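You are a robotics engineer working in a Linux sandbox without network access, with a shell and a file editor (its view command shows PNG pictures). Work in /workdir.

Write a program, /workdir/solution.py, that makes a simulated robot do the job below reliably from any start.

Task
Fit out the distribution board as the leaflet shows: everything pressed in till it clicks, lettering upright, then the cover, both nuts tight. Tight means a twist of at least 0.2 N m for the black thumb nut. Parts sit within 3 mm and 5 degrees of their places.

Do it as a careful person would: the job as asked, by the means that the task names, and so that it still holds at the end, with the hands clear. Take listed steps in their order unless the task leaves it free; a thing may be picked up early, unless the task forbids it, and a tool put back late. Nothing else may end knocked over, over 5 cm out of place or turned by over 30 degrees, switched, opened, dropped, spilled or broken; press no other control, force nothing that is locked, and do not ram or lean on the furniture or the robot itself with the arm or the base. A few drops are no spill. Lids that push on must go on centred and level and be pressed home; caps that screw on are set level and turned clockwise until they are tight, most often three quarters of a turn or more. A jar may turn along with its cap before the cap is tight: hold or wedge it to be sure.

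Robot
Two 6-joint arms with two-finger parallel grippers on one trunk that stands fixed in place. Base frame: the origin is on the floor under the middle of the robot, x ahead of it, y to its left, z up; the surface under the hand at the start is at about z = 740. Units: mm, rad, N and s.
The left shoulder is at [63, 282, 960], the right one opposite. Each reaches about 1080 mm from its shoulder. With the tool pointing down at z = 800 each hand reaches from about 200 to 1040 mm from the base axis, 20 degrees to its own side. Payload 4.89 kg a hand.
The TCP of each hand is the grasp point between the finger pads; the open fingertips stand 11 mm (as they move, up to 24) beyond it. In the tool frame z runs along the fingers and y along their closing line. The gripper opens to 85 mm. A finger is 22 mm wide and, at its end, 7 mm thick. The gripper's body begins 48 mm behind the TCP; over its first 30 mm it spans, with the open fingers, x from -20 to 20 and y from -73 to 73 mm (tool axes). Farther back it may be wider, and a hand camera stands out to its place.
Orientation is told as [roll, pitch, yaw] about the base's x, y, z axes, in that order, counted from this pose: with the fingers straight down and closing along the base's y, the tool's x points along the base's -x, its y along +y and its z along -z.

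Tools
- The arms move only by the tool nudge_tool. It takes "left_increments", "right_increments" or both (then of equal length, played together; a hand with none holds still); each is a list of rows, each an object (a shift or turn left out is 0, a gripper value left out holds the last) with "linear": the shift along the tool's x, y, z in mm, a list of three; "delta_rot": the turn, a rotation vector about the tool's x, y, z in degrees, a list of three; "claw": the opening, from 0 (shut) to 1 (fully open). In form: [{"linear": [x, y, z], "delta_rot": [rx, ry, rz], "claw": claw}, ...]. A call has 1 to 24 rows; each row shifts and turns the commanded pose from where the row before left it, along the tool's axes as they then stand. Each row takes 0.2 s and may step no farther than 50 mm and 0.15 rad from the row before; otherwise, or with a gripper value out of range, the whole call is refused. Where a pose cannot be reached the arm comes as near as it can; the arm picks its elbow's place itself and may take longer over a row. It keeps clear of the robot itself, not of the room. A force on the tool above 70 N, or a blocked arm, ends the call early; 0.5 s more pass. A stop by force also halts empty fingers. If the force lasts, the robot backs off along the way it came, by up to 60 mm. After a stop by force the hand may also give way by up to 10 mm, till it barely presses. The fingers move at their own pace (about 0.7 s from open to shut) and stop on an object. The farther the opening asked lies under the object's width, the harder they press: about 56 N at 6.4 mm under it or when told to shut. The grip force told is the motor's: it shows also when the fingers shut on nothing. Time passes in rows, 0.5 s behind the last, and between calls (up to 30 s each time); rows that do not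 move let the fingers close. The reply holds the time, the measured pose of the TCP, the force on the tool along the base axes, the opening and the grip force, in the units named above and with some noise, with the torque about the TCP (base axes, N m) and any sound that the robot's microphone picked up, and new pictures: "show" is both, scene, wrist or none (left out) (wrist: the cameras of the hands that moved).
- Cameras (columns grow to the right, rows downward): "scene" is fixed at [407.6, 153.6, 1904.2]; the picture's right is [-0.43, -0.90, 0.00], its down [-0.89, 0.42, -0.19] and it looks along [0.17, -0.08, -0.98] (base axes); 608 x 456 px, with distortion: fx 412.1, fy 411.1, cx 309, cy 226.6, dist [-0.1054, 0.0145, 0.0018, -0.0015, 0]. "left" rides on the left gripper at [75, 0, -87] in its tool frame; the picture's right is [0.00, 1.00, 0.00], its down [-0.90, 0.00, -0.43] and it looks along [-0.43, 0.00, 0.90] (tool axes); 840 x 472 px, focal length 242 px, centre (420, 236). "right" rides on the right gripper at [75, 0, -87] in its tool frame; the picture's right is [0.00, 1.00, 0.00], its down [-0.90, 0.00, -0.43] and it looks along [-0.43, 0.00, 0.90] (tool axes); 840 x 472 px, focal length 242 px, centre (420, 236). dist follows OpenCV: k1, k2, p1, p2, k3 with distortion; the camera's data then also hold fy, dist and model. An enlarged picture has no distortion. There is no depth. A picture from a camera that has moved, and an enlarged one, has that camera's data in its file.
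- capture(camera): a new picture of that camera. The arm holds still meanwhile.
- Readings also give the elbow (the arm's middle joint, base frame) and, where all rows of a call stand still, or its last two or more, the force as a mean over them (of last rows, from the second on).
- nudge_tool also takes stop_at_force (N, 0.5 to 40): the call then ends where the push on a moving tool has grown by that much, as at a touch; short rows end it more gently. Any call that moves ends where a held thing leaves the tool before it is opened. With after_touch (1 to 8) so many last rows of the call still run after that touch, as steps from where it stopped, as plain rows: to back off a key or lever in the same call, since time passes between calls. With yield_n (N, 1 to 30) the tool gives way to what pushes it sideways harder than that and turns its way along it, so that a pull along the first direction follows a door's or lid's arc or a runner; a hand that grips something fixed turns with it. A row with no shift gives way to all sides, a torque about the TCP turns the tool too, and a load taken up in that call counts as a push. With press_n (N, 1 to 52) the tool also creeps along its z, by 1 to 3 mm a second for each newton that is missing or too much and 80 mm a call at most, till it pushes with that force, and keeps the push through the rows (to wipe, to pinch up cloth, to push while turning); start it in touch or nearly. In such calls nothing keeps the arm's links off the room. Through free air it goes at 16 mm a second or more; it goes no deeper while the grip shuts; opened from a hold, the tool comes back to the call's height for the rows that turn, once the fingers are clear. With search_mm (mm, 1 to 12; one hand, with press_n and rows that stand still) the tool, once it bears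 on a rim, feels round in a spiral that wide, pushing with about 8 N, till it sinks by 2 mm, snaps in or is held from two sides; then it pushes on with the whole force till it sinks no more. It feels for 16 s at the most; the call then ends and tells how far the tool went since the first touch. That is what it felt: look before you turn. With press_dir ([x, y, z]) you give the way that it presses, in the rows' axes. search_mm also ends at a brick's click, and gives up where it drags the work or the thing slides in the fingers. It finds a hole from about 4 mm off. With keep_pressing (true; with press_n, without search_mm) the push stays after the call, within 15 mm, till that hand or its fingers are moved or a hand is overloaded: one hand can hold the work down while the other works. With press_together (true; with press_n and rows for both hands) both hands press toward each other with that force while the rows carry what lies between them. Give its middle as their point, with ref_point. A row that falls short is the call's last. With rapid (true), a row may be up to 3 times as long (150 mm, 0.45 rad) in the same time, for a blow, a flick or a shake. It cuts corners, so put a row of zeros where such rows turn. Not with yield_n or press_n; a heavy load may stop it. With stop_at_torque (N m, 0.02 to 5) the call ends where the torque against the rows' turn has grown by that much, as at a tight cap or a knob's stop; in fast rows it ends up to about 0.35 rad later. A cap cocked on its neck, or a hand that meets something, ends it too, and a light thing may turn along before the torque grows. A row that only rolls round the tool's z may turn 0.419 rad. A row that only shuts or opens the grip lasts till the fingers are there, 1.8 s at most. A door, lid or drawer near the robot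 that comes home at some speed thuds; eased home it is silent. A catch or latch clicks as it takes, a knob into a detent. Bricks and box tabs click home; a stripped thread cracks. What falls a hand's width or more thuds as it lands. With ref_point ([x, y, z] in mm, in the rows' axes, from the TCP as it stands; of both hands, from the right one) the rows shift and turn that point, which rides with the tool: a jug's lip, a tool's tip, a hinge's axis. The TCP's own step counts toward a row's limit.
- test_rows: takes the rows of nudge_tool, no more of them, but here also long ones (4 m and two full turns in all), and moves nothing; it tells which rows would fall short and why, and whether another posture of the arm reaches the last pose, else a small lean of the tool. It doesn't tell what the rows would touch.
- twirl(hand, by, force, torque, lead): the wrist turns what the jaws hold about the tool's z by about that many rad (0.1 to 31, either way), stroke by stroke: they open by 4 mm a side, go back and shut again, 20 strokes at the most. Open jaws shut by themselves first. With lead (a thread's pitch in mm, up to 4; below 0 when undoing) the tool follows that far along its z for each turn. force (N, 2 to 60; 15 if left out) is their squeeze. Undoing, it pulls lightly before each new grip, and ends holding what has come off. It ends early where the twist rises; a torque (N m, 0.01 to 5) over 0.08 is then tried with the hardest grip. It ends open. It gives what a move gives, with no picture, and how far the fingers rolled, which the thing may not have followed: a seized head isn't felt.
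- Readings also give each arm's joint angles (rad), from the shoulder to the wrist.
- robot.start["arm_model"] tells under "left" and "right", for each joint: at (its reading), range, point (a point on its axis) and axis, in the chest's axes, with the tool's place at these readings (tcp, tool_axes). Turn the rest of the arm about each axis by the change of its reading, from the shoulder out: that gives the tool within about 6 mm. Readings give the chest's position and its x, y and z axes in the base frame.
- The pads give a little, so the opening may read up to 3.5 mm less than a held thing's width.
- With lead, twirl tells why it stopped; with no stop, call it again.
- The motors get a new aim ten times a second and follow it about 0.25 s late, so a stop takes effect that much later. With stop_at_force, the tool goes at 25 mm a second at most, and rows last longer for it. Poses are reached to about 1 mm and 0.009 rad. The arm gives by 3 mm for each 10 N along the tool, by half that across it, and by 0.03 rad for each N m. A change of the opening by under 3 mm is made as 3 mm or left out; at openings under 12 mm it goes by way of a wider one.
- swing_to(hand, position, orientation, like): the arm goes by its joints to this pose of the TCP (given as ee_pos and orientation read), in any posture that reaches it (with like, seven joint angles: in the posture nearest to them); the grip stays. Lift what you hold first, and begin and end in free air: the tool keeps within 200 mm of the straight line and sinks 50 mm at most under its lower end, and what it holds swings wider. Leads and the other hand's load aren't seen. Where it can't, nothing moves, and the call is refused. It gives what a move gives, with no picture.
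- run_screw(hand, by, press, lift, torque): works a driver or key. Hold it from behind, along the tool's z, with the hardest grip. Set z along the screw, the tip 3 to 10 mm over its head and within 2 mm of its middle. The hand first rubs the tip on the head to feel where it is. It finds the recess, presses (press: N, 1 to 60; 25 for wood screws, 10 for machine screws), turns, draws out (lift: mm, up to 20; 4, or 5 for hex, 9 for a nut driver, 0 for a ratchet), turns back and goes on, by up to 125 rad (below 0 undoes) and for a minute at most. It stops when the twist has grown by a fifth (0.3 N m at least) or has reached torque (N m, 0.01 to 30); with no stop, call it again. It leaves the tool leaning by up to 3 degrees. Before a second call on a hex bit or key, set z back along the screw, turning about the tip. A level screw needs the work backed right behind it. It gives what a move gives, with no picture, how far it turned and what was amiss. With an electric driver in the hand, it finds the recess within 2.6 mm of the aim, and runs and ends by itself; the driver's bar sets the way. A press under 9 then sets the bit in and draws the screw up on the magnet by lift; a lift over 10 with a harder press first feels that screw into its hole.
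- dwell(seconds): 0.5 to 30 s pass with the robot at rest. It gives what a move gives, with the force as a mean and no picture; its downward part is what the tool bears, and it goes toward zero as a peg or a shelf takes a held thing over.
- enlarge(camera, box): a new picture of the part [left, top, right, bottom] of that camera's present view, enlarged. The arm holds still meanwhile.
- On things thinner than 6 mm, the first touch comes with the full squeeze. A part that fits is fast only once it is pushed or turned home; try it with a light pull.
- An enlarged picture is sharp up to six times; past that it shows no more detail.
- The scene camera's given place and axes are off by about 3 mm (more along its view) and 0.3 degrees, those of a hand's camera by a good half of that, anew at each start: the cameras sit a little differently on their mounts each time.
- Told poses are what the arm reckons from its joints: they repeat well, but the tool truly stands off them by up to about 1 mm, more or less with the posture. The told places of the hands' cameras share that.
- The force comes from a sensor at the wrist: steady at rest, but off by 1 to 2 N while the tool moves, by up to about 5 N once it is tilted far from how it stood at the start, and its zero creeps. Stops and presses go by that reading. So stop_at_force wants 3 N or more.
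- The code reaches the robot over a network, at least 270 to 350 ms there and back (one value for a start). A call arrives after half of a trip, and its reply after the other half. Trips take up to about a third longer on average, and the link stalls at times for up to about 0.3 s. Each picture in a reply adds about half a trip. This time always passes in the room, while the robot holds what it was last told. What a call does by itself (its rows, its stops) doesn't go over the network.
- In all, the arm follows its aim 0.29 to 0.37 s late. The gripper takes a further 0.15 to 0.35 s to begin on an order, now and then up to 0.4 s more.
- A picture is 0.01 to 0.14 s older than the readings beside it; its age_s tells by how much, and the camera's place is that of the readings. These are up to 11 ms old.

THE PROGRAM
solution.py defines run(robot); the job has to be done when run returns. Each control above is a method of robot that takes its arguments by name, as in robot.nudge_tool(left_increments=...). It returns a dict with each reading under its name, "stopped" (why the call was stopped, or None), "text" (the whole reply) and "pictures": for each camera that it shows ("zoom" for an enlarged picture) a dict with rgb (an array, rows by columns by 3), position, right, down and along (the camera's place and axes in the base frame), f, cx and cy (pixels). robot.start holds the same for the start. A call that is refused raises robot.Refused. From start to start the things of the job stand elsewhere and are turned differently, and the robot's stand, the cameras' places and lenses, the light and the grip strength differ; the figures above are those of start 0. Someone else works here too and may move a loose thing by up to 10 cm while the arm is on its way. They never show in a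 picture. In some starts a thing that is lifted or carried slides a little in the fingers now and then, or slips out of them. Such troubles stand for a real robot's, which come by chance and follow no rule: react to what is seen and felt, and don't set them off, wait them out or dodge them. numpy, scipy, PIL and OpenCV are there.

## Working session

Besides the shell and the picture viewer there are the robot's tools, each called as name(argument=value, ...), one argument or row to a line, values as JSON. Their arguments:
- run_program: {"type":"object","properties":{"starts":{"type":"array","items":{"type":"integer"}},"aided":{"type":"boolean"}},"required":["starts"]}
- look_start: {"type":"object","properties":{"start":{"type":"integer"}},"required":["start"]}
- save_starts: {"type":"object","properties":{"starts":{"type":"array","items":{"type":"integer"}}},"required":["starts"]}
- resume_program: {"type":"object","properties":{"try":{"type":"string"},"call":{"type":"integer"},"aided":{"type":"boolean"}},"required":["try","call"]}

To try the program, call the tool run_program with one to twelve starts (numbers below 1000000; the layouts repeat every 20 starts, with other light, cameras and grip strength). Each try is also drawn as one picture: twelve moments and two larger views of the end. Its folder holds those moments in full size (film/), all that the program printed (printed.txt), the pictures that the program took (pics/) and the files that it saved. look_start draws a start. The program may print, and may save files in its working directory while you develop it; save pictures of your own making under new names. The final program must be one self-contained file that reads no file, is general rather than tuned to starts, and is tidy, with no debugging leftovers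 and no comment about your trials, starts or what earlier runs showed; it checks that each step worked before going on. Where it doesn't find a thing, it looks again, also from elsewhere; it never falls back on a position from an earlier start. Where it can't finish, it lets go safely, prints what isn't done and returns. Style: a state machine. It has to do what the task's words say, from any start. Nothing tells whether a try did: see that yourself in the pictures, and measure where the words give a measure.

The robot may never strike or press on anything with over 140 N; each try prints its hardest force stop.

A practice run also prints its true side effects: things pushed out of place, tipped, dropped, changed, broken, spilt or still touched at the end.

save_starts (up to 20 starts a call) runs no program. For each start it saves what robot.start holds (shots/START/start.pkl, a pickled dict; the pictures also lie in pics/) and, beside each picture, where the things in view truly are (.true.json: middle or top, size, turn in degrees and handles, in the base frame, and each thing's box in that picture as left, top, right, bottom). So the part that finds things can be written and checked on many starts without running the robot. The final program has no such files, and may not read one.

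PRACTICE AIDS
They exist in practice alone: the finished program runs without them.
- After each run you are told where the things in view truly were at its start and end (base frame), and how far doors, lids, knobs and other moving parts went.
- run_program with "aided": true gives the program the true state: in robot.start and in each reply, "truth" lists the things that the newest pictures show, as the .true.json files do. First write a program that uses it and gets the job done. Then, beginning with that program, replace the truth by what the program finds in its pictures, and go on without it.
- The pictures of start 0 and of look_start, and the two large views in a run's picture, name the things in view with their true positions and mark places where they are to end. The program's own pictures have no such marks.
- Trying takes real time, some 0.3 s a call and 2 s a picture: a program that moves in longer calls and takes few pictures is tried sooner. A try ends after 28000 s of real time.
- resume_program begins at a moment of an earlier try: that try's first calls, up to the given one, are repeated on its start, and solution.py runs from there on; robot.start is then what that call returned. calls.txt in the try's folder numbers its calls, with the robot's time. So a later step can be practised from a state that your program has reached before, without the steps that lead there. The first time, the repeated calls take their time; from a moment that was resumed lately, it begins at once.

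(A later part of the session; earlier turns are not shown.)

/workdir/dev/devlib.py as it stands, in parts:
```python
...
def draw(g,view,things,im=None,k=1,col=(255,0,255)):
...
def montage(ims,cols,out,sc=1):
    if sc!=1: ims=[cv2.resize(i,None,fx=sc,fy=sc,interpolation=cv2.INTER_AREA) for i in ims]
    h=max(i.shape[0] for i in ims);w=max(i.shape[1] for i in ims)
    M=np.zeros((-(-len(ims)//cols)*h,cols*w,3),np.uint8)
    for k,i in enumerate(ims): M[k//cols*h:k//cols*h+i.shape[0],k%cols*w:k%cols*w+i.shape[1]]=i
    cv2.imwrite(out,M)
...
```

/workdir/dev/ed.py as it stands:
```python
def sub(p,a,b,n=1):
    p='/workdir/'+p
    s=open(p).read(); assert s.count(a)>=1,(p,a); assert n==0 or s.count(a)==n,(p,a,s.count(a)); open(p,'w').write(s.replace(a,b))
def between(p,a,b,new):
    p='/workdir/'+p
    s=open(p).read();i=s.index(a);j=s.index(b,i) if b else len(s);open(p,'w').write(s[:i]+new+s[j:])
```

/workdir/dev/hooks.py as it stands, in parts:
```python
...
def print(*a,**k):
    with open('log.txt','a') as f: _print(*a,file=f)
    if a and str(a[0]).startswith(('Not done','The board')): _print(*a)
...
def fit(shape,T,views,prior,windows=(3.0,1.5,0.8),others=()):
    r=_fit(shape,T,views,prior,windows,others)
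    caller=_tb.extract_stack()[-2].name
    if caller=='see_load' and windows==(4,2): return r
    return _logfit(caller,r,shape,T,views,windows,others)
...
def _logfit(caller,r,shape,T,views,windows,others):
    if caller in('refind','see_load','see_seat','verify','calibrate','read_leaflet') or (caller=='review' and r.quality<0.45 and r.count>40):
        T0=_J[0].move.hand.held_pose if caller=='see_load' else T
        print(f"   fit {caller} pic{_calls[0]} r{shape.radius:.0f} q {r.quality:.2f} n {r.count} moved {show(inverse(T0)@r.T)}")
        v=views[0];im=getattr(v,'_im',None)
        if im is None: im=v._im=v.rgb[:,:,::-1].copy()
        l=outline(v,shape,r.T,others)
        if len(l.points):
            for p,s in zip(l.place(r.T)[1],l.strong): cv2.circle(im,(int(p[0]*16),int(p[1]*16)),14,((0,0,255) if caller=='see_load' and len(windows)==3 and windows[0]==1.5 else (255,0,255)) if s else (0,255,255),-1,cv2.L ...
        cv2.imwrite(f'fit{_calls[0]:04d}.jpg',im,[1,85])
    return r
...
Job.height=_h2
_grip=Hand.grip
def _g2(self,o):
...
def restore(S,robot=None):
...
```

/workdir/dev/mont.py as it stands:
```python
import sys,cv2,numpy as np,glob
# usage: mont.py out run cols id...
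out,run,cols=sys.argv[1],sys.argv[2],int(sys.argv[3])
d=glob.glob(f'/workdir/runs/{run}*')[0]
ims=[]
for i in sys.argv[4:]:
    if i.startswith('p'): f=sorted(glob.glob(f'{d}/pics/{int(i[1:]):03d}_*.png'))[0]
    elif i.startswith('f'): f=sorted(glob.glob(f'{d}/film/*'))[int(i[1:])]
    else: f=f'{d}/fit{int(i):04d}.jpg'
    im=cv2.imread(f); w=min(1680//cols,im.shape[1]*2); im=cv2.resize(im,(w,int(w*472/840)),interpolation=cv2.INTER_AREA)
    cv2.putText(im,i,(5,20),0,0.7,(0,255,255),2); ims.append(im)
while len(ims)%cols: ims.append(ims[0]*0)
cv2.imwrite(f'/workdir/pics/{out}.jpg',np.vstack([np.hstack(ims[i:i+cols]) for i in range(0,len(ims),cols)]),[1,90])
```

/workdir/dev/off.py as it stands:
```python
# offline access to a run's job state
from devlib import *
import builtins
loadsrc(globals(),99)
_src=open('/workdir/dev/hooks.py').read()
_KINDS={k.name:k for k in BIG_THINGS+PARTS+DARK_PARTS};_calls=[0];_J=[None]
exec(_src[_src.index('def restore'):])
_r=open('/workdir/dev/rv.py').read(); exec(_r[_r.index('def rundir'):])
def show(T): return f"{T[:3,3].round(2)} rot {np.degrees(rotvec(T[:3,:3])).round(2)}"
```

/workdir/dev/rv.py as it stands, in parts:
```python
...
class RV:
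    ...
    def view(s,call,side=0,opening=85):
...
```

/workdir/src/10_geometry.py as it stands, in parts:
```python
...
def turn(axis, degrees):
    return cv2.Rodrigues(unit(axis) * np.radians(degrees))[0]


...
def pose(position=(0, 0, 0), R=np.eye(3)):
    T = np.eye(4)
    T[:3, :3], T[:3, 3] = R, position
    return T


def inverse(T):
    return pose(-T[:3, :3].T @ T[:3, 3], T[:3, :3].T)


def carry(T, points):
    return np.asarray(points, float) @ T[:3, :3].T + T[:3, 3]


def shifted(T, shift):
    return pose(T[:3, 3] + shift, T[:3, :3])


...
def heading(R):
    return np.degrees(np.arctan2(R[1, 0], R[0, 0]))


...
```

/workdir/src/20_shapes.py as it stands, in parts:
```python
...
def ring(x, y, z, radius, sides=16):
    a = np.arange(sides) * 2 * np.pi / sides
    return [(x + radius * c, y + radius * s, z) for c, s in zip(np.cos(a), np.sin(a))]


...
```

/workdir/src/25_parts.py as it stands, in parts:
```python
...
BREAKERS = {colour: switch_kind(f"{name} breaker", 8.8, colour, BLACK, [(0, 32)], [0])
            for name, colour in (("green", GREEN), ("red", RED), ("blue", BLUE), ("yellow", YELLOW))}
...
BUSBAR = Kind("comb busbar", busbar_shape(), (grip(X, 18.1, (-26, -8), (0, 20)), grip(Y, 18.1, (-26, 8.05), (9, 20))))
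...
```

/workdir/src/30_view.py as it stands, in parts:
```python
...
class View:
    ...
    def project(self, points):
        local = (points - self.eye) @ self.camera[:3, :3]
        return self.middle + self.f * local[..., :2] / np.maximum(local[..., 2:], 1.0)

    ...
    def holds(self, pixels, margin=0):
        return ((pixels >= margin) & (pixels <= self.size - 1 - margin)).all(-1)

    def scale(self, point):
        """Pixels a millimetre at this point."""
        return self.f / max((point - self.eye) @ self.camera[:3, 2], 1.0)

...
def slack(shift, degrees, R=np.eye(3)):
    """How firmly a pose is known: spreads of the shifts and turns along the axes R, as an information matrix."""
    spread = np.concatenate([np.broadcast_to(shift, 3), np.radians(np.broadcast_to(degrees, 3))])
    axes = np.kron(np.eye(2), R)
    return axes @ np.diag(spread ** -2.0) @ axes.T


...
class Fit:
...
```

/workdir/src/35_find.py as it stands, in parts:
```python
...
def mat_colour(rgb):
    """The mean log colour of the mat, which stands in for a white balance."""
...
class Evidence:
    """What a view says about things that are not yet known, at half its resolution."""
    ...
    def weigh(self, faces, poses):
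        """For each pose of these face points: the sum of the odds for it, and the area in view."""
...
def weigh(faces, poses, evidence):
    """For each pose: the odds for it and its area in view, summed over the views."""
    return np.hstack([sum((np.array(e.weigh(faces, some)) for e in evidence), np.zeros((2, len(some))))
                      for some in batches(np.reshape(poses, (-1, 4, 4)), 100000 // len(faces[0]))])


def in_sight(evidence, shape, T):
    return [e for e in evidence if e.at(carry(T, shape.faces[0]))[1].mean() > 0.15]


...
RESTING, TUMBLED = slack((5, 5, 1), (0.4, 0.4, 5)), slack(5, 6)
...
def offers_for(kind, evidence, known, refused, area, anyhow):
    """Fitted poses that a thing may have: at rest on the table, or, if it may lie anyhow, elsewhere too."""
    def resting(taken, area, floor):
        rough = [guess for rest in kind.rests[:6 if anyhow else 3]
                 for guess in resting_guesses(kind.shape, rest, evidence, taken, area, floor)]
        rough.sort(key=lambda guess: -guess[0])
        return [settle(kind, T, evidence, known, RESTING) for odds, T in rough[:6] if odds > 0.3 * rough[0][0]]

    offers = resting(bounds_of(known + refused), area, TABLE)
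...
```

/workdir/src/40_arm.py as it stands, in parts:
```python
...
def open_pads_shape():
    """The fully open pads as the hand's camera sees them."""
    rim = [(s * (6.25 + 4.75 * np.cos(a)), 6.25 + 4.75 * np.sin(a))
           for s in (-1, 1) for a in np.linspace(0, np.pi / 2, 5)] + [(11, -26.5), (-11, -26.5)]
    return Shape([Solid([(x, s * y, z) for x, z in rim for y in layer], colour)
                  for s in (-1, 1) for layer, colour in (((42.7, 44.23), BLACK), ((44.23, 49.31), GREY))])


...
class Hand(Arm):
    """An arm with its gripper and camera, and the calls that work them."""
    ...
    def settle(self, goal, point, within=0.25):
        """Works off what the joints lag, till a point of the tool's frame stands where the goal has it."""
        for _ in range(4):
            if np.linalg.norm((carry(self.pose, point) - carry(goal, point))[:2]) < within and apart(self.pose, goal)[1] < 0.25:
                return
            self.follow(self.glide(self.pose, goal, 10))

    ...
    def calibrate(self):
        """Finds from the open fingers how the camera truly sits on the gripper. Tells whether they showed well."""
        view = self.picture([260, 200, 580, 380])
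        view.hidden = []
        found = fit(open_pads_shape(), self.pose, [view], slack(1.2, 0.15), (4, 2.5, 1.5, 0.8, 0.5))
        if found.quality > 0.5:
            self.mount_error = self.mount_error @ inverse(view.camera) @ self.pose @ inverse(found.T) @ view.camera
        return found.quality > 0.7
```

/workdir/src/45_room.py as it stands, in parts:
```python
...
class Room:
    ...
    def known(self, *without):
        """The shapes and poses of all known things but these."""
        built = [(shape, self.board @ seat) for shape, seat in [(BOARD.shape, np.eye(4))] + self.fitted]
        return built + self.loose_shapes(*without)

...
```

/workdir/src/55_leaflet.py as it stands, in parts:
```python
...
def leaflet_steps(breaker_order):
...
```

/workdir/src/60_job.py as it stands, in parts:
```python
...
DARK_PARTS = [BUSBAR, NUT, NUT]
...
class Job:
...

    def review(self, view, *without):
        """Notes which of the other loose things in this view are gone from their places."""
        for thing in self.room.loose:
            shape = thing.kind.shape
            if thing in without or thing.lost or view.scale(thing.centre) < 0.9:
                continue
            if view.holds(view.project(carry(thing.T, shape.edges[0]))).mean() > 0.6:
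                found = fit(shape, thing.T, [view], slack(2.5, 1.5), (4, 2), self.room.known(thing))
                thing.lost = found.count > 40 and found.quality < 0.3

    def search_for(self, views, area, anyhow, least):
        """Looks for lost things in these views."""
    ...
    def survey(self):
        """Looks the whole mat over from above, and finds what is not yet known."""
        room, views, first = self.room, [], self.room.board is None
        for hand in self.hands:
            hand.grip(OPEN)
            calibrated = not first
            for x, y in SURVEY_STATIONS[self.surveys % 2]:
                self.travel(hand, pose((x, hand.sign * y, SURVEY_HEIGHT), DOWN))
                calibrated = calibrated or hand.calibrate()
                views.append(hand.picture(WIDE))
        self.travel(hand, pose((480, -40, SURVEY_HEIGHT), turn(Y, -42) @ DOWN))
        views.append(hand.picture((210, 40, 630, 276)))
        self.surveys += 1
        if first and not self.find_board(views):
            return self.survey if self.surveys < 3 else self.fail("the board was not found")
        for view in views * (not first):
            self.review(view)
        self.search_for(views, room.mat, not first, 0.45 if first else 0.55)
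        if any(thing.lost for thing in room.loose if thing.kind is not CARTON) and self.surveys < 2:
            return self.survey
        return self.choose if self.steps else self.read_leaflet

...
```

View /workdir/pics/m.jpg

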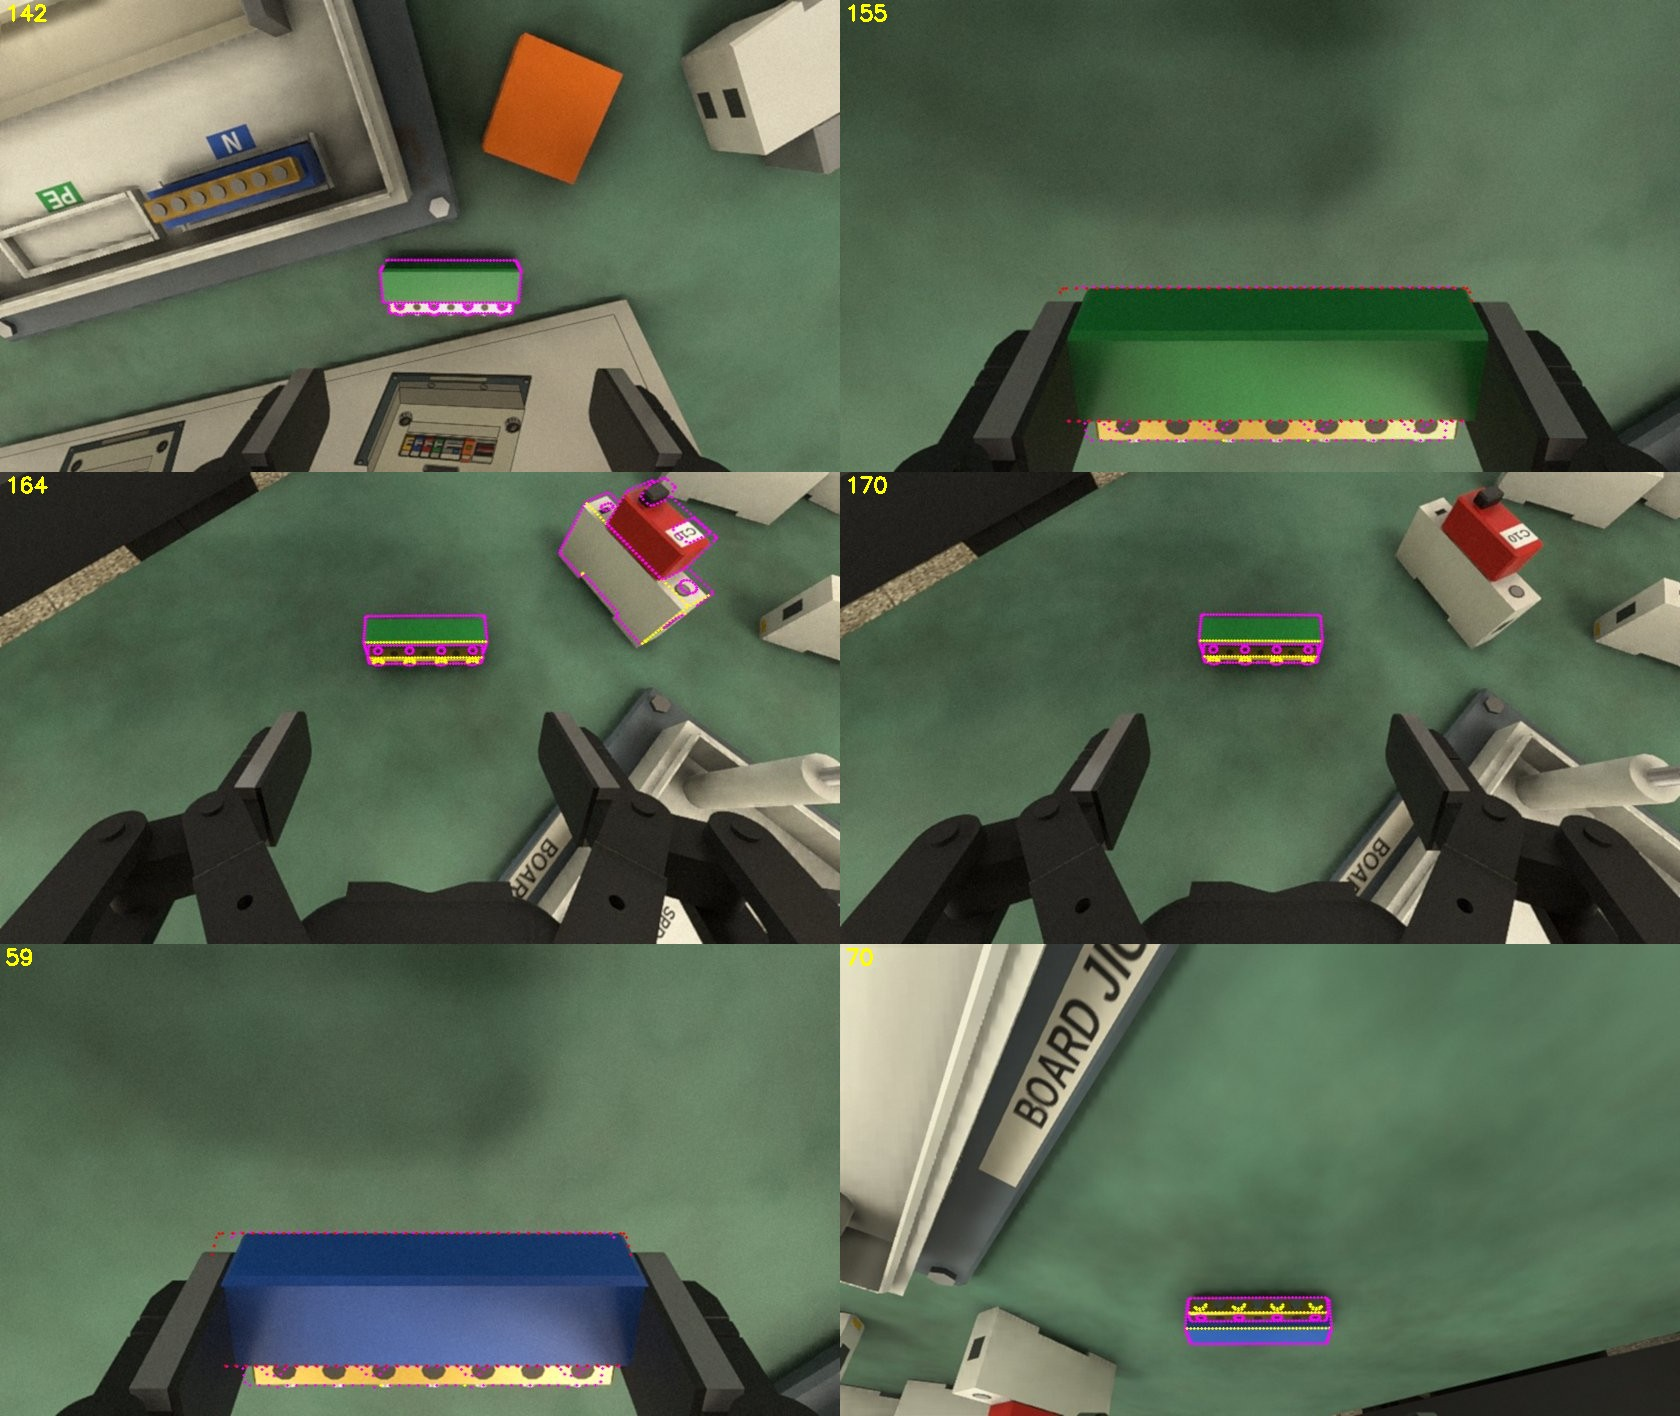

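```bash
cd /workdir; for d in runs/014* runs/013*; do echo $d; grep calibrate $d/log.txt | cut -c17-; done; python3 dev/mont.py m 014_start33 2 3 13; cp pics/m.jpg pics/m1.jpg;  python3 dev/mont.py m 014_start32 2 3 14; python3 -c "
import cv2,numpy as np
cv2.imwrite('pics/m.jpg',np.vstack([cv2.imread('pics/m1.jpg'),cv2.imread('pics/m.jpg')]))"
```

```text
runs/014_start21
 pic3 r54 q 0.89 n 215 moved [-3.15 -2.38  1.  ] rot [0.1  0.01 0.07]
 pic13 r54 q 0.89 n 215 moved [ 0.2   0.64 -2.21] rot [-0.06 -0.02  0.11]
runs/014_start22
 pic3 r54 q 0.91 n 215 moved [-0.56 -0.06  0.53] rot [0.05 0.01 0.02]
 pic13 r54 q 0.90 n 215 moved [ 0.13 -0.85  1.08] rot [-0.1  -0.03  0.03]
runs/014_start23
 pic5 r54 q 0.90 n 215 moved [ 0.8   0.38 -1.22] rot [ 0.08  0.01 -0.07]
 pic16 r54 q 0.88 n 215 moved [-2.52  0.34  1.03] rot [-0.24 -0.04  0.1 ]
runs/014_start26
 pic3 r54 q 0.88 n 215 moved [1.68 0.7  1.49] rot [ 0.09 -0.02 -0.09]
 pic13 r54 q 0.88 n 215 moved [-1.74 -1.84  2.76] rot [-0.03 -0.07  0.01]
runs/014_start27
 pic3 r54 q 0.88 n 215 moved [ 0.68  1.12 -1.58] rot [ 0.13  0.03 -0.07]
 pic14 r54 q 0.88 n 215 moved [ 0.37 -1.7  -1.87] rot [-0.08 -0.04  0.02]
runs/014_start28
 pic3 r54 q 0.89 n 215 moved [-0.17 -0.44 -0.66] rot [-0.03 -0.09  0.1 ]
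 pic13 r54 q 0.91 n 215 moved [-0.5  -0.72 -1.56] rot [-0.05 -0.02 -0.02]
runs/014_start31
 pic3 r54 q 0.88 n 215 moved [ 0.38  0.   -0.83] rot [ 0.11  0.02 -0.05]
 pic13 r54 q 0.90 n 215 moved [ 2.12 -1.34 -1.54] rot [-0.03  0.05  0.05]
runs/014_start32
 pic5 r54 q 0.45 n 215 moved [ 1.18  0.39 -0.12] rot [ 0.03 -0.02 -0.03]
 pic8 r54 q 0.51 n 215 moved [1.19 0.14 0.17] rot [ 0.02 -0.04 -0.06]
 pic11 r54 q 0.44 n 215 moved [ 0.    0.09 -0.06] rot [-0.03 -0.    0.02]
 pic14 r54 q 0.43 n 215 moved [-0.26  0.41 -0.36] rot [-0.03 -0.   -0.  ]
 pic18 r54 q 0.90 n 215 moved [-1.09  0.86  0.79] rot [-0.05  0.01 -0.01]
runs/014_start33
 pic3 r54 q 0.52 n 215 moved [ 1.11 -0.07  0.71] rot [ 0.01 -0.02  0.04]
 pic6 r54 q 0.46 n 215 moved [-0.28 -0.12  0.66] rot [-0.03 -0.02  0.02]
 pic9 r54 q 0.47 n 215 moved [-0.06 -0.36  0.13] rot [ 0.01 -0.04 -0.01]
 pic12 r54 q 0.46 n 215 moved [-0.21 -0.22  0.61] rot [-0.   -0.02 -0.04]
 pic16 r54 q 0.89 n 215 moved [-0.94 -0.93  0.79] rot [-0.03 -0.05 -0.05]
runs/014_start34
 pic3 r54 q 0.89 n 215 moved [-1.92  0.83 -0.83] rot [-0.   -0.    0.03]
 pic15 r54 q 0.90 n 215 moved [-0.43  3.31  0.58] rot [-0.13  0.06  0.01]
runs/014_start44
 pic3 r54 q 0.90 n 215 moved [-0.3  -0.5   2.19] rot [0.02 0.03 0.  ]
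 pic14 r54 q 0.90 n 215 moved [-0.06  2.22 -0.98] rot [-0.05 -0.03 -0.07]
runs/014_start50
 pic3 r54 q 0.90 n 215 moved [-0.28 -1.54  0.42] rot [0.   0.06 0.06]
 pic13 r54 q 0.88 n 215 moved [-1.95 -0.58  3.66] rot [-0.05 -0.    0.03]
runs/013_start14
 pic3 r54 q 0.88 n 215 moved [ 0.74  1.68 -2.66] rot [ 0.13 -0.01 -0.19]
 pic13 r54 q 0.87 n 215 moved [-0.89 -0.42  0.11] rot [-0.02  0.06 -0.06]
runs/013_start15
 pic3 r54 q 0.88 n 215 moved [-0.18  1.39 -0.08] rot [-0.04 -0.06 -0.1 ]
 pic13 r54 q 0.89 n 215 moved [ 2.04  0.17 -2.65] rot [-0.03  0.07 -0.14]
runs/013_start16
 pic3 r54 q 0.89 n 215 moved [-0.08  0.06  3.7 ] rot [0.03 0.01 0.  ]
 pic13 r54 q 0.91 n 215 moved [-1.72  0.14  2.17] rot [-0.15  0.05 -0.01]
runs/013_start17
 pic3 r54 q 0.89 n 215 moved [-0.79 -0.91 -0.12] rot [ 0.14 -0.04 -0.01]
 pic13 r54 q 0.92 n 212 moved [-0.05 -1.91 -2.8 ] rot [ 0.02  0.03 -0.09]
runs/013_start18
 pic3 r54 q 0.88 n 215 moved [-0.03 -0.36 -0.72] rot [0.01 0.05 0.18]
 pic13 r54 q 0.89 n 215 moved [ 1.17 -0.45 -1.18] rot [-0.12 -0.08  0.11]
runs/013_start19
 pic3 r54 q 0.89 n 215 moved [-0.45  1.75 -1.82] rot [ 0.17 -0.02 -0.1 ]
 pic13 r54 q 0.90 n 215 moved [ 0.16 -0.72  0.67] rot [ 0.09 -0.02 -0.06]
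runs/013_start24
 pic5 r54 q 0.91 n 215 moved [-1.44 -0.78  2.36] rot [ 0.09  0.04 -0.03]
 pic15 r54 q 0.89 n 215 moved [-1.19  1.46  0.51] rot [-0.08  0.    0.05]
runs/013_start25
 pic3 r54 q 0.89 n 213 moved [-3.58 -0.85 -1.28] rot [-0.06  0.03  0.09]
 pic13 r54 q 0.87 n 215 moved [1.54 1.93 0.16] rot [-0.13  0.01  0.11]
runs/013_start29
 pic3 r54 q 0.87 n 215 moved [-0.83 -0.6   1.01] rot [-0.06  0.04  0.18]
 pic13 r54 q 0.89 n 215 moved [ 0.2  -1.37 -1.88] rot [-0.09 -0.03  0.03]
runs/013_start30
 pic3 r54 q 0.87 n 215 moved [-1.8   0.02  1.04] rot [-0.06 -0.06  0.01]
 pic13 r54 q 0.88 n 215 moved [-0.32 -1.52 -1.58] rot [-0.08 -0.1   0.15]
runs/013_start4
 pic3 r54 q 0.89 n 215 moved [-0.46  0.08  0.15] rot [ 0.31 -0.03 -0.23]
 pic13 r54 q 0.87 n 215 moved [-1.09 -0.13 -0.33] rot [ 0.13  0.01 -0.15][ WARN:0@0.014] global loadsave.cpp:275 findDecoder imread_('/workdir/runs/014_start33/fit0013.jpg'): can't open/read file: check file path/integrity
Traceback (most recent call last):
  File "/workdir/dev/mont.py", line 10, in <module>
    im=cv2.imread(f); w=min(1680//cols,im.shape[1]*2); im=cv2.resize(im,(w,int(w*472/840)),interpolation=cv2.INTER_AREA)
                                       ^^^^^^^^
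AttributeError: 'NoneType' object has no attribute 'shape'
[ WARN:0@0.009] global loadsave.cpp:275 findDecoder imread_('/workdir/runs/014_start32/fit0003.jpg'): can't open/read file: check file path/integrity
Traceback (most recent call last):
  File "/workdir/dev/mont.py", line 10, in <module>
    im=cv2.imread(f); w=min(1680//cols,im.shape[1]*2); im=cv2.resize(im,(w,int(w*472/840)),interpolation=cv2.INTER_AREA)
                                       ^^^^^^^^
AttributeError: 'NoneType' object has no attribute 'shape'
```

View /workdir/pics/m.jpg

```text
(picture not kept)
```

```bash
cd /workdir/dev; export OMP_NUM_THREADS=1 OPENBLAS_NUM_THREADS=1; cat > t.py <<'E'
from off import *
pads=open_pads_shape();ims=[]
for run,c in (('014_start32',5),('014_start33',3),('014_start21',3)):
    rv=RV(run);v=rv.view(c);v.hidden=[];t=time.time()
    fs=[fit(pads,v.tool@pose(o),[v],slack(2.5,0.15),(2.5,1.5,0.8,0.5)) for o in itertools.product((-4,0,4),(-4,0,4),(0,))]
    for f in sorted(fs,key=lambda f:-f.quality)[:9]: print(run,round(f.quality,2),show(inverse(v.tool)@f.T))
    print(time.time()-t)
    ims.append(draw(globals(),v,[(pads,max(fs,key=lambda f:f.quality).T)]))
montage(ims[:2],2,'../pics/m.jpg')
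E
python3 t.py
```

```text
014_start32 0.89 [-2.37  2.89  3.32] rot [ 0.04 -0.03 -0.13]
014_start32 0.47 [ 1.22  5.17 -0.2 ] rot [ 0.06 -0.02 -0.08]
014_start32 0.46 [0.05 4.48 0.84] rot [ 0.   -0.01 -0.04]
014_start32 0.45 [ 1.19  0.39 -0.12] rot [ 0.03 -0.01 -0.03]
014_start32 0.34 [-6.13  0.53  2.18] rot [0. 0. 0.]
014_start32 0.28 [ 0.16 -3.92  0.99] rot [-0.01 -0.02  0.02]
014_start32 0.27 [ 4.56 -0.52  0.67] rot [-0.   -0.01  0.01]
014_start32 0.24 [ 7.19 -3.84  1.08] rot [ 0.02 -0.01 -0.  ]
014_start32 0.21 [-5.38 -4.28  0.4 ] rot [-0.02 -0.01 -0.01]
0.1341848373413086
014_start33 0.89 [-2.47  2.4   4.22] rot [ 0.06 -0.01  0.03]
014_start33 0.89 [-2.47  2.4   4.22] rot [ 0.06 -0.01  0.03]
014_start33 0.51 [ 1.12 -0.07  0.72] rot [ 0.   -0.01  0.05]
014_start33 0.44 [1.1  4.73 0.69] rot [ 0.05 -0.02 -0.02]
014_start33 0.39 [-0.08  3.98  1.83] rot [ 0.02  0.   -0.01]
014_start33 0.37 [ 4.54 -2.52 -0.82] rot [ 0.04 -0.02 -0.04]
014_start33 0.34 [ 4.4  -1.02 -0.68] rot [-0.02 -0.01 -0.01]
014_start33 0.3 [ 0.08 -4.47 -1.89] rot [ 0.02  0.   -0.03]
014_start33 0.25 [-2.45 -2.69  0.84] rot [ 0.02  0.01 -0.  ]
0.12825870513916016
014_start21 0.89 [-3.15 -2.38  1.  ] rot [0.1  0.   0.07]
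014_start21 0.89 [-3.15 -2.38  1.  ] rot [0.1  0.   0.07]
014_start21 0.89 [-3.15 -2.38  1.  ] rot [0.1  0.   0.07]
014_start21 0.43 [ 0.4   0.19 -0.42] rot [0.   0.   0.02]
014_start21 0.4 [-3.17  2.69  1.  ] rot [ 0.04 -0.02 -0.01]
014_start21 0.3 [-0.59  4.49 -1.32] rot [ 0.05  0.   -0.03]
014_start21 0.27 [ 4.51  0.56 -0.9 ] rot [ 0.03 -0.02 -0.03]
014_start21 0.26 [4.62 3.24 2.3 ] rot [-0.04 -0.01  0.03]
014_start21 0.22 [ 3.51 -3.76  1.21] rot [ 0.01 -0.   -0.  ]
0.1276235580444336
```

View /workdir/pics/m.jpg

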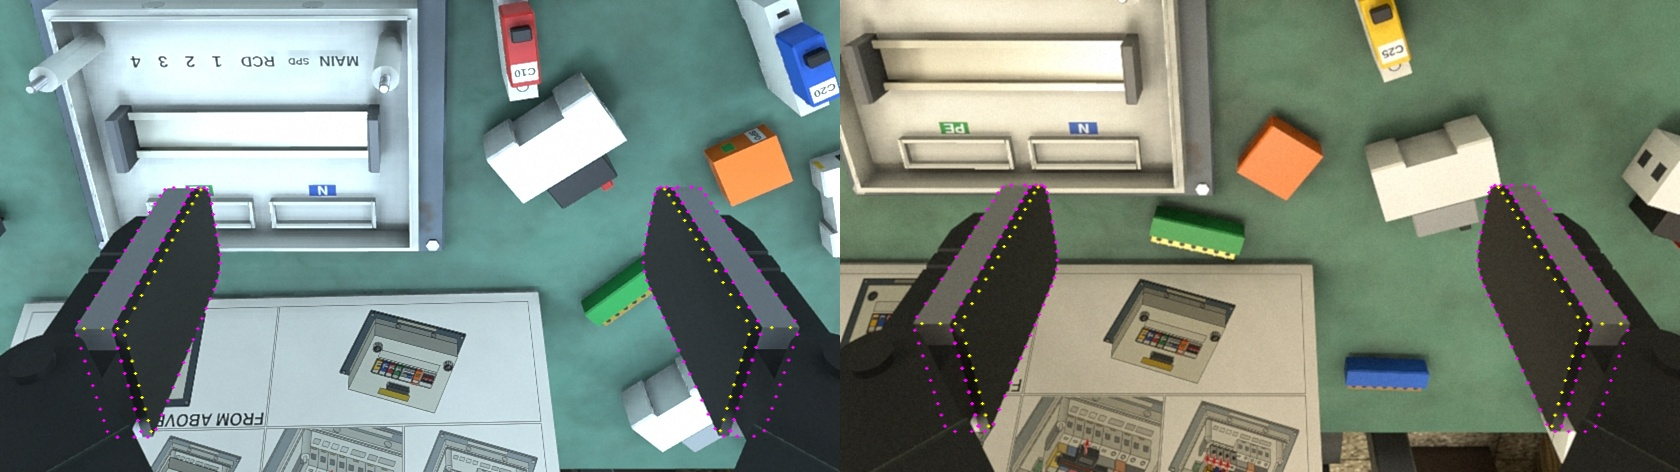

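```bash
cd /workdir/dev; export OMP_NUM_THREADS=1 OPENBLAS_NUM_THREADS=1; python3 - <<'E'
from ed import *
sub('src/40_arm.py','''        view.hidden = []
        found = fit(open_pads_shape(), self.pose, [view], slack(1.2, 0.15), (4, 2.5, 1.5, 0.8, 0.5))
        if found.quality > 0.5:
''','''        view.hidden, pads, shifts = [], open_pads_shape(), (-6, -3, 0, 3, 6)
        found = max((fit(pads, self.pose @ pose(shift), [view], slack(2, 0.15), (2.5, 1.5, 0.8, 0.5))
                     for shift in itertools.product(shifts, shifts, (-4, 0, 4))), key=Fit.support)
        if found.quality > 0.6:
''')
sub('dev/hooks.py',"'verify','calibrate','read_leaflet')","'verify','read_leaflet')")
sub('dev/hooks.py',"_grip=Hand.grip","""_cal=Hand.calibrate
def _c2(self):
    r=_cal(self);print('   calibrate',r,show(self.mount_error));return r
Hand.calibrate=_c2
_grip=Hand.grip""")
E
grep -n "LOST" ../runs/014_start50/log.txt | head -3 | cut -c1-900; cat > t.py <<'E'
from off import *
rv=RV('014_start50');S=rv.st[1];job=restore(dict(S,order=[s.kind.name for s in leaflet_steps(list(BREAKERS))]));room=job.room
calls=[c for c in rv.calls if c<=S['calls']];views=[rv.view(c) for c in calls];views=[v for v in views if v.f<400];print(calls,room.mat)
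ev=[Evidence(v,room.known()) for v in views]
for o in offers_for(BUSBAR,ev,room.known(),[],room.mat,False):
    print(carry(o.T,BUSBAR.shape.centre).round(),o.T[2,:3],round(o.quality,2),o.count,weigh(BUSBAR.shape.faces,o.T,ev)[:,0])
ims=[];p=np.array([813,-430,750.])
T=pose((*p[:2],740),turn(Z,80));T=shifted(T,p-carry(T,BUSBAR.shape.centre))
for v,e in zip(views,ev):
    q=v.project(p)
    if v.holds(q,10):
        x,y=q.astype(int);im=cv2.copyMakeBorder(v.rgb[:,:,::-1],70,70,70,70,0)[y:y+140,x:x+140];ims.append(cv2.resize(im,None,fx=3,fy=3,interpolation=cv2.INTER_CUBIC))
        print(weigh(BUSBAR.shape.faces,T,[e])[:,0],v.rgb[y,x],np.exp(mat_colour(v.rgb))-4)
montage(ims,4,'../pics/m.jpg')
o=settle(BUSBAR,T,ev,room.known(),RESTING);print(carry(o.T,BUSBAR.shape.centre).round(),o.quality,weigh(BUSBAR.shape.faces,o.T,ev)[:,0])
E
python3 t.py
```

```text
4:    [('leaflet', [978, -40, 872], 1.0), ('cover', [621, -374, 774], 1.0), ('carton', [1015, 440, 764], 1.0), ('neutral bar', [729, 317, 748], 0.0), ('earth bar', [620, 301, 748], -0.0), ('main switch', [846, 69, 776], 1.0), ('surge base', [493, 385, 749], -0.0), ('surge cartridge', [827, 310, 749], 0.0), ('earth leakage trip', [729, 465, 758], -0.0), ('green breaker', [518, 151, 776], 1.0), ('red breaker', [517, 65, 776], 1.0), ('blue breaker', [761, 223, 776], 1.0), ('yellow breaker', [650, 139, 776], 1.0), ('comb busbar', None, ''), ('thumb nut', [894, -372, 748], 1.0), ('thumb nut', [822, -423, 748], 1.0)] LOST ['comb busbar']
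6:    [('leaflet', [978, -40, 872], 1.0), ('cover', [621, -374, 774], 1.0), ('carton', [1015, 440, 764], 1.0), ('neutral bar', [729, 317, 748], 0.0), ('earth bar', [620, 301, 748], -0.0), ('main switch', [846, 69, 776], 1.0), ('surge base', [493, 385, 749], -0.0), ('surge cartridge', [827, 310, 749], 0.0), ('earth leakage trip', [729, 465, 758], -0.0), ('green breaker', [518, 151, 776], 1.0), ('red breaker', [517, 65, 776], 1.0), ('blue breaker', [761, 223, 776], 1.0), ('yellow breaker', [650, 139, 776], 1.0), ('comb busbar', None, ''), ('thumb nut', [894, -372, 748], 1.0), ('thumb nut', [822, -423, 748], 1.0)] LOST ['comb busbar']
280:    [('blue breaker', [633, -102, 796], 0.0)] LOST ['comb busbar']
[3, 4, 6, 8, 10, 13, 14, 16, 18, 20, 22] [[ 330. -610.]
 [1075.  540.]]
[ 804. -427.  756.] [-0.  1. -0.] 0.33 551 [2911.95 4986.33]
[ 797. -427.  749.] [-0.    0.01 -1.  ] 0.43 455 [3728.52 6072.41]
[ 796. -426.  750.] [0. 0. 1.] 0.64 488 [4423.99 6533.89]
[ 804. -437.  750.] [-0.  0. -1.] 0.23 440 [2679.91 5270.52]
[2371.94 2605.01] [144 141 142] [109. 141. 121.]
[1891.16 2259.96] [154 153 154] [118. 153. 131.]
[ 814. -430.  750.] 0.8792591988788389 [5885.63 5890.46]
```

View /workdir/pics/m.jpg

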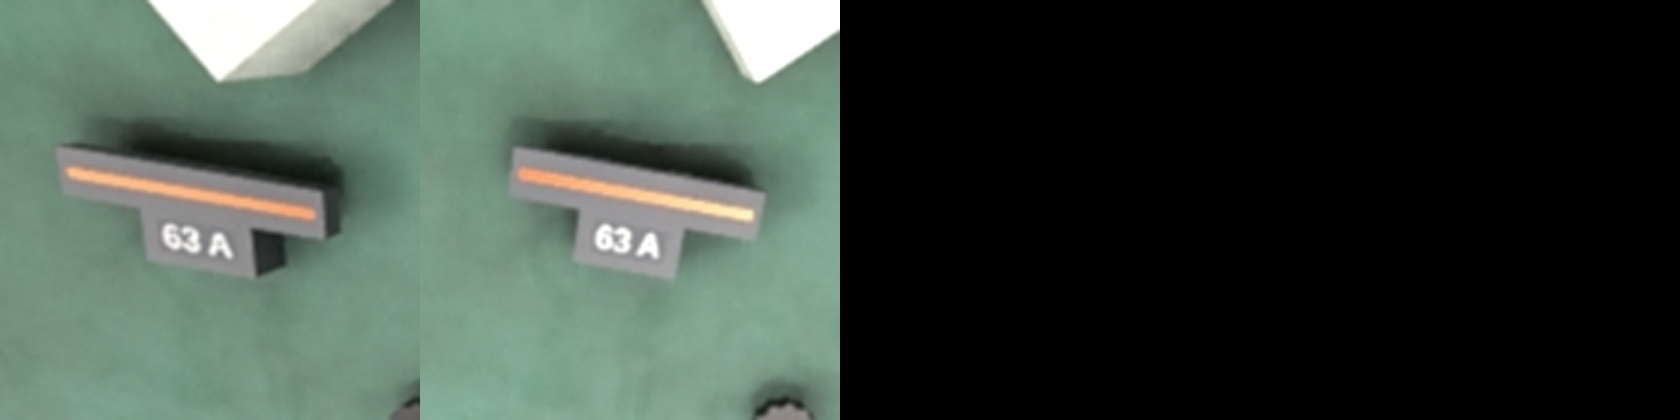

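```bash
cd /workdir/dev; export OMP_NUM_THREADS=1 OPENBLAS_NUM_THREADS=1; cat > t.py <<'E'
from off import *
rv=RV('014_start50');S=rv.st[1];job=restore(dict(S,order=[s.kind.name for s in leaflet_steps(list(BREAKERS))]));room=job.room
calls=[c for c in rv.calls if c<=S['calls']];views=[rv.view(c) for c in calls];views=[v for v in views if v.f<400];print([v.meta['call'] for v in views])
views=[rv.view(c) for c in calls if c not in (3,13)]
for t in room.loose:
    if t.kind in DARK_PARTS: t.lost=True
_of=offers_for
def offers_for(kind,ev,*a):
    r=_of(kind,ev,*a)
    for o in r: print(kind.name,carry(o.T,kind.shape.centre).round(),o.T[2,:3],round(heading(o.T)),round(o.quality,2),o.count,weigh(kind.shape.faces,o.T,ev)[:,0])
    print('--');return r
_rg=resting_guesses
def resting_guesses(shape,rest,*a):
    r=_rg(shape,rest,*a)
    if shape is BUSBAR.shape: print('  guess',[(round(o),carry(T,shape.centre).round().tolist(),round(heading(T))) for o,T in r])
    return r
job.search_for(views,room.mat,False,0.45)
E
python3 t.py
```

```text
[4, 6, 8, 10, 14, 16, 18, 20]
```

```bash
cd /workdir/dev; export OMP_NUM_THREADS=1 OPENBLAS_NUM_THREADS=1; sed -i "s/^from off import \*/exec(open('off.py').read())/" t.py; python3 t.py
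```

```text
[4, 6, 8, 10, 14, 16, 18, 20]
  guess [(7265, [806.0, -427.0, 750.0], 79)]
  guess [(6160, [807.0, -433.0, 750.0], -101)]
  guess [(4542, [802.0, -427.0, 757.0], -99)]
comb busbar [ 806. -428.  750.] [-0.  0.  1.] 77 0.41 650 [6282.75 7331.86]
comb busbar [ 806. -433.  750.] [-0.  0. -1.] -101 0.45 684 [5253.52 6540.73]
comb busbar [ 804. -427.  755.] [-0.  1. -0.] -99 0.33 708 [3355.98 5962.53]
--
thumb nut [ 802. -412.  748.] [-0.  0. -1.] -23 0.32 852 [2022.05 2479.71]
thumb nut [ 801. -422.  749.] [ 0.  0. -1.] -106 0.31 783 [2217.49 2418.51]
thumb nut [ 802. -418.  747.] [-0. -0. -1.] -96 0.33 817 [2124.45 2462.42]
thumb nut [ 801. -423.  749.] [ 0. -0. -1.] -111 0.31 767 [2136.59 2408.2 ]
thumb nut [ 797. -413.  753.] [ 0.64 -0.77 -0.  ] 88 0.36 630 [1764.67 2073.29]
thumb nut [ 805. -403.  748.] [ 0. -0. -1.] -51 0.33 831 [2011.72 2385.17]
--
  guess []
  guess []
  guess [(1444, [1086.0, 232.0, 757.0], 89), (986, [1090.0, 332.0, 757.0], 90), (1126, [1096.0, 183.0, 757.0], 113)]
comb busbar [1082.  230.  757.] [0. 1. 0.] 87 0.18 330 [1346.13 1742.68]
comb busbar [1096.  186.  757.] [0. 1. 0.] 114 0.18 123 [1142.18  840.79]
comb busbar [1090.  330.  757.] [ 0.  1. -0.] 89 0.22 523 [ 845.59 2525.07]
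--
thumb nut [ 800. -440.  749.] [-0. -0. -1.] -23 0.29 706 [1907.97 2280.42]
thumb nut [ 801. -429.  748.] [-0.  0. -1.] 164 0.31 744 [2108.78 2349.  ]
thumb nut [ 822. -423.  749.] [0. 0. 1.] -28 0.47 591 [1215.31 1716.14]
thumb nut [ 894. -372.  748.] [-0.  0.  1.] -80 0.84 794 [1224.72 1342.86]
thumb nut [ 795. -438.  753.] [ 0.64  0.77 -0.  ] -84 0.38 583 [1380.89 1767.42]
thumb nut [821.  66. 753.] [ 0.64 -0.77  0.  ] -73 0.27 431 [1123.21 1926.03]
--
  guess []
  guess []
  guess [(1444, [1086.0, 232.0, 757.0], 89), (986, [1090.0, 332.0, 757.0], 90), (1126, [1096.0, 183.0, 757.0], 113)]
comb busbar [1082.  230.  757.] [0. 1. 0.] 87 0.18 330 [1346.13 1742.68]
comb busbar [1096.  186.  757.] [0. 1. 0.] 114 0.18 123 [1142.18  840.79]
comb busbar [1090.  330.  757.] [ 0.  1. -0.] 89 0.22 523 [ 845.59 2525.07]
--
  guess []
  guess []
  guess []
--
```

```bash
cd /workdir/dev; export OMP_NUM_THREADS=1 OPENBLAS_NUM_THREADS=1; python3 - <<'E'
from ed import *
sub('src/35_find.py','''        rough.sort(key=lambda guess: -guess[0])
        return [settle(kind, T, evidence, known, RESTING) for odds, T in rough[:6] if odds > 0.3 * rough[0][0]]
''','''        rough = [T for odds, T in sorted(rough, key=lambda guess: -guess[0])[:6] if odds > 0.3 * max(dict(rough))]
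        fits = [settle(kind, T, evidence, known, RESTING) for T in rough]
        if fits and all(found.quality < 0.7 for found in fits):
            fits += [settle(kind, off_shadow(kind.shape, T, evidence, known), evidence, known, RESTING) for T in rough[:2]]
        return fits
''')
sub('src/35_find.py','''def offers_for(''','''def off_shadow(shape, T, evidence, known):
    """The best edge fit from all round a rough pose, which a shadow may have drawn aside."""
    views = sorted((e.view for e in in_sight(evidence, shape, T)), key=lambda view: -view.scale(T[:3, 3]))[:2]
    return max((fit(shape, shifted(T, shift), views, RESTING, (3, 2), known) for shift in ring(0, 0, 0, 6, 8)),
               key=Fit.support).T


def offers_for(''')
sub('src/60_job.py','''    def review(self, view, *without):
        """Notes which of the other loose things in this view are gone from their places."""''','''    def review(self, view, *without, least=0.3):
        """Notes which of the other loose things in this view are gone from their places."""''')
sub('src/60_job.py','found.count > 40 and found.quality < 0.3','found.count > 40 and found.quality < least')
sub('src/60_job.py','''        for view in views * (not first):
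            self.review(view)''','''        for view in views * (not first):
            self.review(view, least=0.5)''')
E
python3 t.py | grep -v guess | head -30; cd ..; for s in 44 26 22; do echo "#### $s"; grep -v "^== choose\|^== plan" runs/014_start$s/log.txt | awk '/DROP|Dropped|testdrop/{n=NR} {l[NR]=$0} END{for(i=n-2;i<=NR;i++)print l[i]}' | sed "s/\[('leaflet.*('surge base', \([^)]*\)).*LOST/... base \1 LOST/" | cut -c1-200; done
```

```text
[4, 6, 8, 10, 14, 16, 18, 20]
comb busbar [ 806. -428.  750.] [-0.  0.  1.] 77 0.41 650 [6282.75 7331.86]
comb busbar [ 806. -433.  750.] [-0.  0. -1.] -101 0.45 684 [5253.52 6540.73]
comb busbar [ 804. -427.  755.] [-0.  1. -0.] -99 0.33 708 [3355.98 5962.53]
comb busbar [ 814. -430.  750.] [ 0. -0.  1.] 80 0.76 627 [8106.71 6893.78]
comb busbar [ 814. -430.  749.] [ 0.  0. -1.] -100 0.46 629 [6026.73 6303.68]
--
thumb nut [ 802. -412.  748.] [-0.  0. -1.] -23 0.32 852 [2022.05 2479.71]
thumb nut [ 801. -422.  749.] [ 0.  0. -1.] -106 0.31 783 [2217.49 2418.51]
thumb nut [ 802. -418.  747.] [-0. -0. -1.] -96 0.33 817 [2124.45 2462.42]
thumb nut [ 801. -423.  749.] [ 0. -0. -1.] -111 0.31 767 [2136.59 2408.2 ]
thumb nut [ 797. -413.  753.] [ 0.64 -0.77 -0.  ] 88 0.36 630 [1764.67 2073.29]
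thumb nut [ 805. -403.  748.] [ 0. -0. -1.] -51 0.33 831 [2011.72 2385.17]
thumb nut [ 802. -408.  749.] [-0. -0. -1.] -31 0.35 805 [1868.85 2487.43]
thumb nut [ 801. -418.  748.] [ 0.  0. -1.] -124 0.32 817 [2074.82 2460.85]
--
thumb nut [ 894. -372.  748.] [-0.  0.  1.] -80 0.84 794 [1224.72 1342.86]
thumb nut [821.  66. 753.] [ 0.64 -0.77  0.  ] -73 0.27 431 [1123.21 1926.03]
thumb nut [ 829. -279.  748.] [-0.  0.  1.] 48 0.86 809 [1496.74 1812.46]
thumb nut [ 894. -372.  748.] [0. 0. 1.] -20 0.82 795 [1298.65 1342.35]
thumb nut [821.  73. 753.] [ 0.64  0.77 -0.  ] -89 0.4 457 [1371.22 1904.46]
thumb nut [ 895. -371.  751.] [ 0.64 -0.77  0.  ] 140 0.57 566 [ 627.11 1161.81]
--
#### 44
== bring [surge base] t=508 call=252 real=520
   > 255 left [704.7 -53.7 810.4] F [-0.2  0.  -0.2] M [ 0.   -0.04  0.04] w 0.0 ['stopped in row 3 (left hand): the held thing left the tool; the commanded pose is now the measured one']
!! EXC Dropped  ['bring:2023', 'travel:1724', 'go:1171', 'follow:1164', 'send:1157', '_note2:2230', 'note:1153']
== after_drop [surge base] t=515 call=255 real=526
   gripped 0.0 37.3 [-0.2  0.6 -0.3]
== seek [surge base] t=518 call=257 real=529
    [('surge base', None, '')] LOST ['surge base']
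== survey [surge base] t=551 call=268 real=568
    ... base None, '' LOST ['surge base']
== survey [surge base] t=588 call=288 real=606
    ... base [1076, 391, 762], 1.0 LOST []
== identify [surge base] t=634 call=309 real=650
   move surge base at [1076.  391.  762.] left w18/38 tilt 40>40 twist -12 cost 9.9 tip [  5.  -31.8  40.6] to [525. 440.]
== approach [surge base] t=634 call=309 real=652
   fit refind pic313 r47 q 0.32 n 100 moved [ 3.06  2.95 -0.09] rot [ 0.    0.02 -4.24]
== seek [surge base] t=654 call=313 real=664
    [('surge base', [1055, 382, 762], -1.0)] LOST []
== identify [surge base] t=678 call=322 real=688
== finish [surge base] t=678 call=322 real=689
   peak MB 296
Not done, because the surge base lies where the fingers cannot take it. Still to fit: surge base, main switch, surge cartridge, earth leakage trip, green breaker, red breaker, blue breaker, yellow bre
#### 26
== grasp [surge base] t=473 call=238 real=486
   gripped 17.6 48.1 [ 0.  -0.1  0.3]
== testdrop [surge base] t=0 call=251 real=0 back 36 at [-69.55 -13.83  60.76] rot [-0.01 -0.09 -0.05]
== after_drop [surge base] t=502 call=253 real=507
   gripped 0.0 33.3 [ 0.6 -0.1 -0.4]
== seek [surge base] t=505 call=255 real=510
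    [('surge base', None, '')] LOST ['surge base']
== survey [surge base] t=523 call=264 real=534
    ... base None, '' LOST ['surge base']
== survey [surge base] t=558 call=283 real=569
    ... base [965, 434, 762], -1.0 LOST []
== identify [surge base] t=603 call=303 real=610
   fit refind pic306 r47 q 0.31 n 191 moved [ 4.45 -2.96 -0.05] rot [ -0.02  -0.09 -12.3 ]
== seek [surge base] t=619 call=306 real=620
    [('surge base', [953, 429, 762], -1.0)] LOST []
== identify [surge base] t=639 call=313 real=638
   fit refind pic316 r47 q 0.77 n 105 moved [-1.37  5.63 -0.12] rot [-0.09  0.03 -0.21]
   mark False
== finish [surge base] t=649 call=316 real=647
   peak MB 336
Not done, because the surge base lies where the fingers cannot take it. Still to fit: surge base, main switch, surge cartridge, earth leakage trip, green breaker, red breaker, blue breaker, yellow bre
#### 22
== grasp [earth bar] t=288 call=142 real=350
   gripped 69.9 51.5 [ 0.8 -0.6  0.5]
== testdrop [earth bar] t=0 call=153 real=0 back 0 at [44.91 68.37 48.8 ] rot [  0.02  -0.1  179.84]
== after_drop [earth bar] t=313 call=155 real=367
   gripped 0.0 41.8 [0.9 0.2 0. ]
== seek [earth bar] t=317 call=157 real=370
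    [('earth bar', [722, -18, 770], 1.0)] LOST []
== finish [earth bar] t=334 call=165 real=414
   peak MB 272
Not done, because the earth bar lies where the fingers cannot take it. Still to fit: earth bar, surge base, main switch, surge cartridge, earth leakage trip, green breaker, red breaker, blue breaker, 
```

```bash
cd /workdir/dev; export OMP_NUM_THREADS=1 OPENBLAS_NUM_THREADS=1; cat > t.py <<'E'
exec(open('off.py').read())
ims=[]
for run,a,b in (('014_start44',257,268),('014_start26',255,264),('014_start22',157,165)):
    rv=RV(run);cs=[c for c in rv.calls if a<c<=b];print(cs);ims+=[rv.view(c).rgb[:,:,::-1] for c in cs[:2]]
montage(ims,2,'../pics/m.jpg')
E
python3 t.py
```

```text
[260, 262, 264, 268]
[258, 260, 262, 264]
[161, 163, 165]
```

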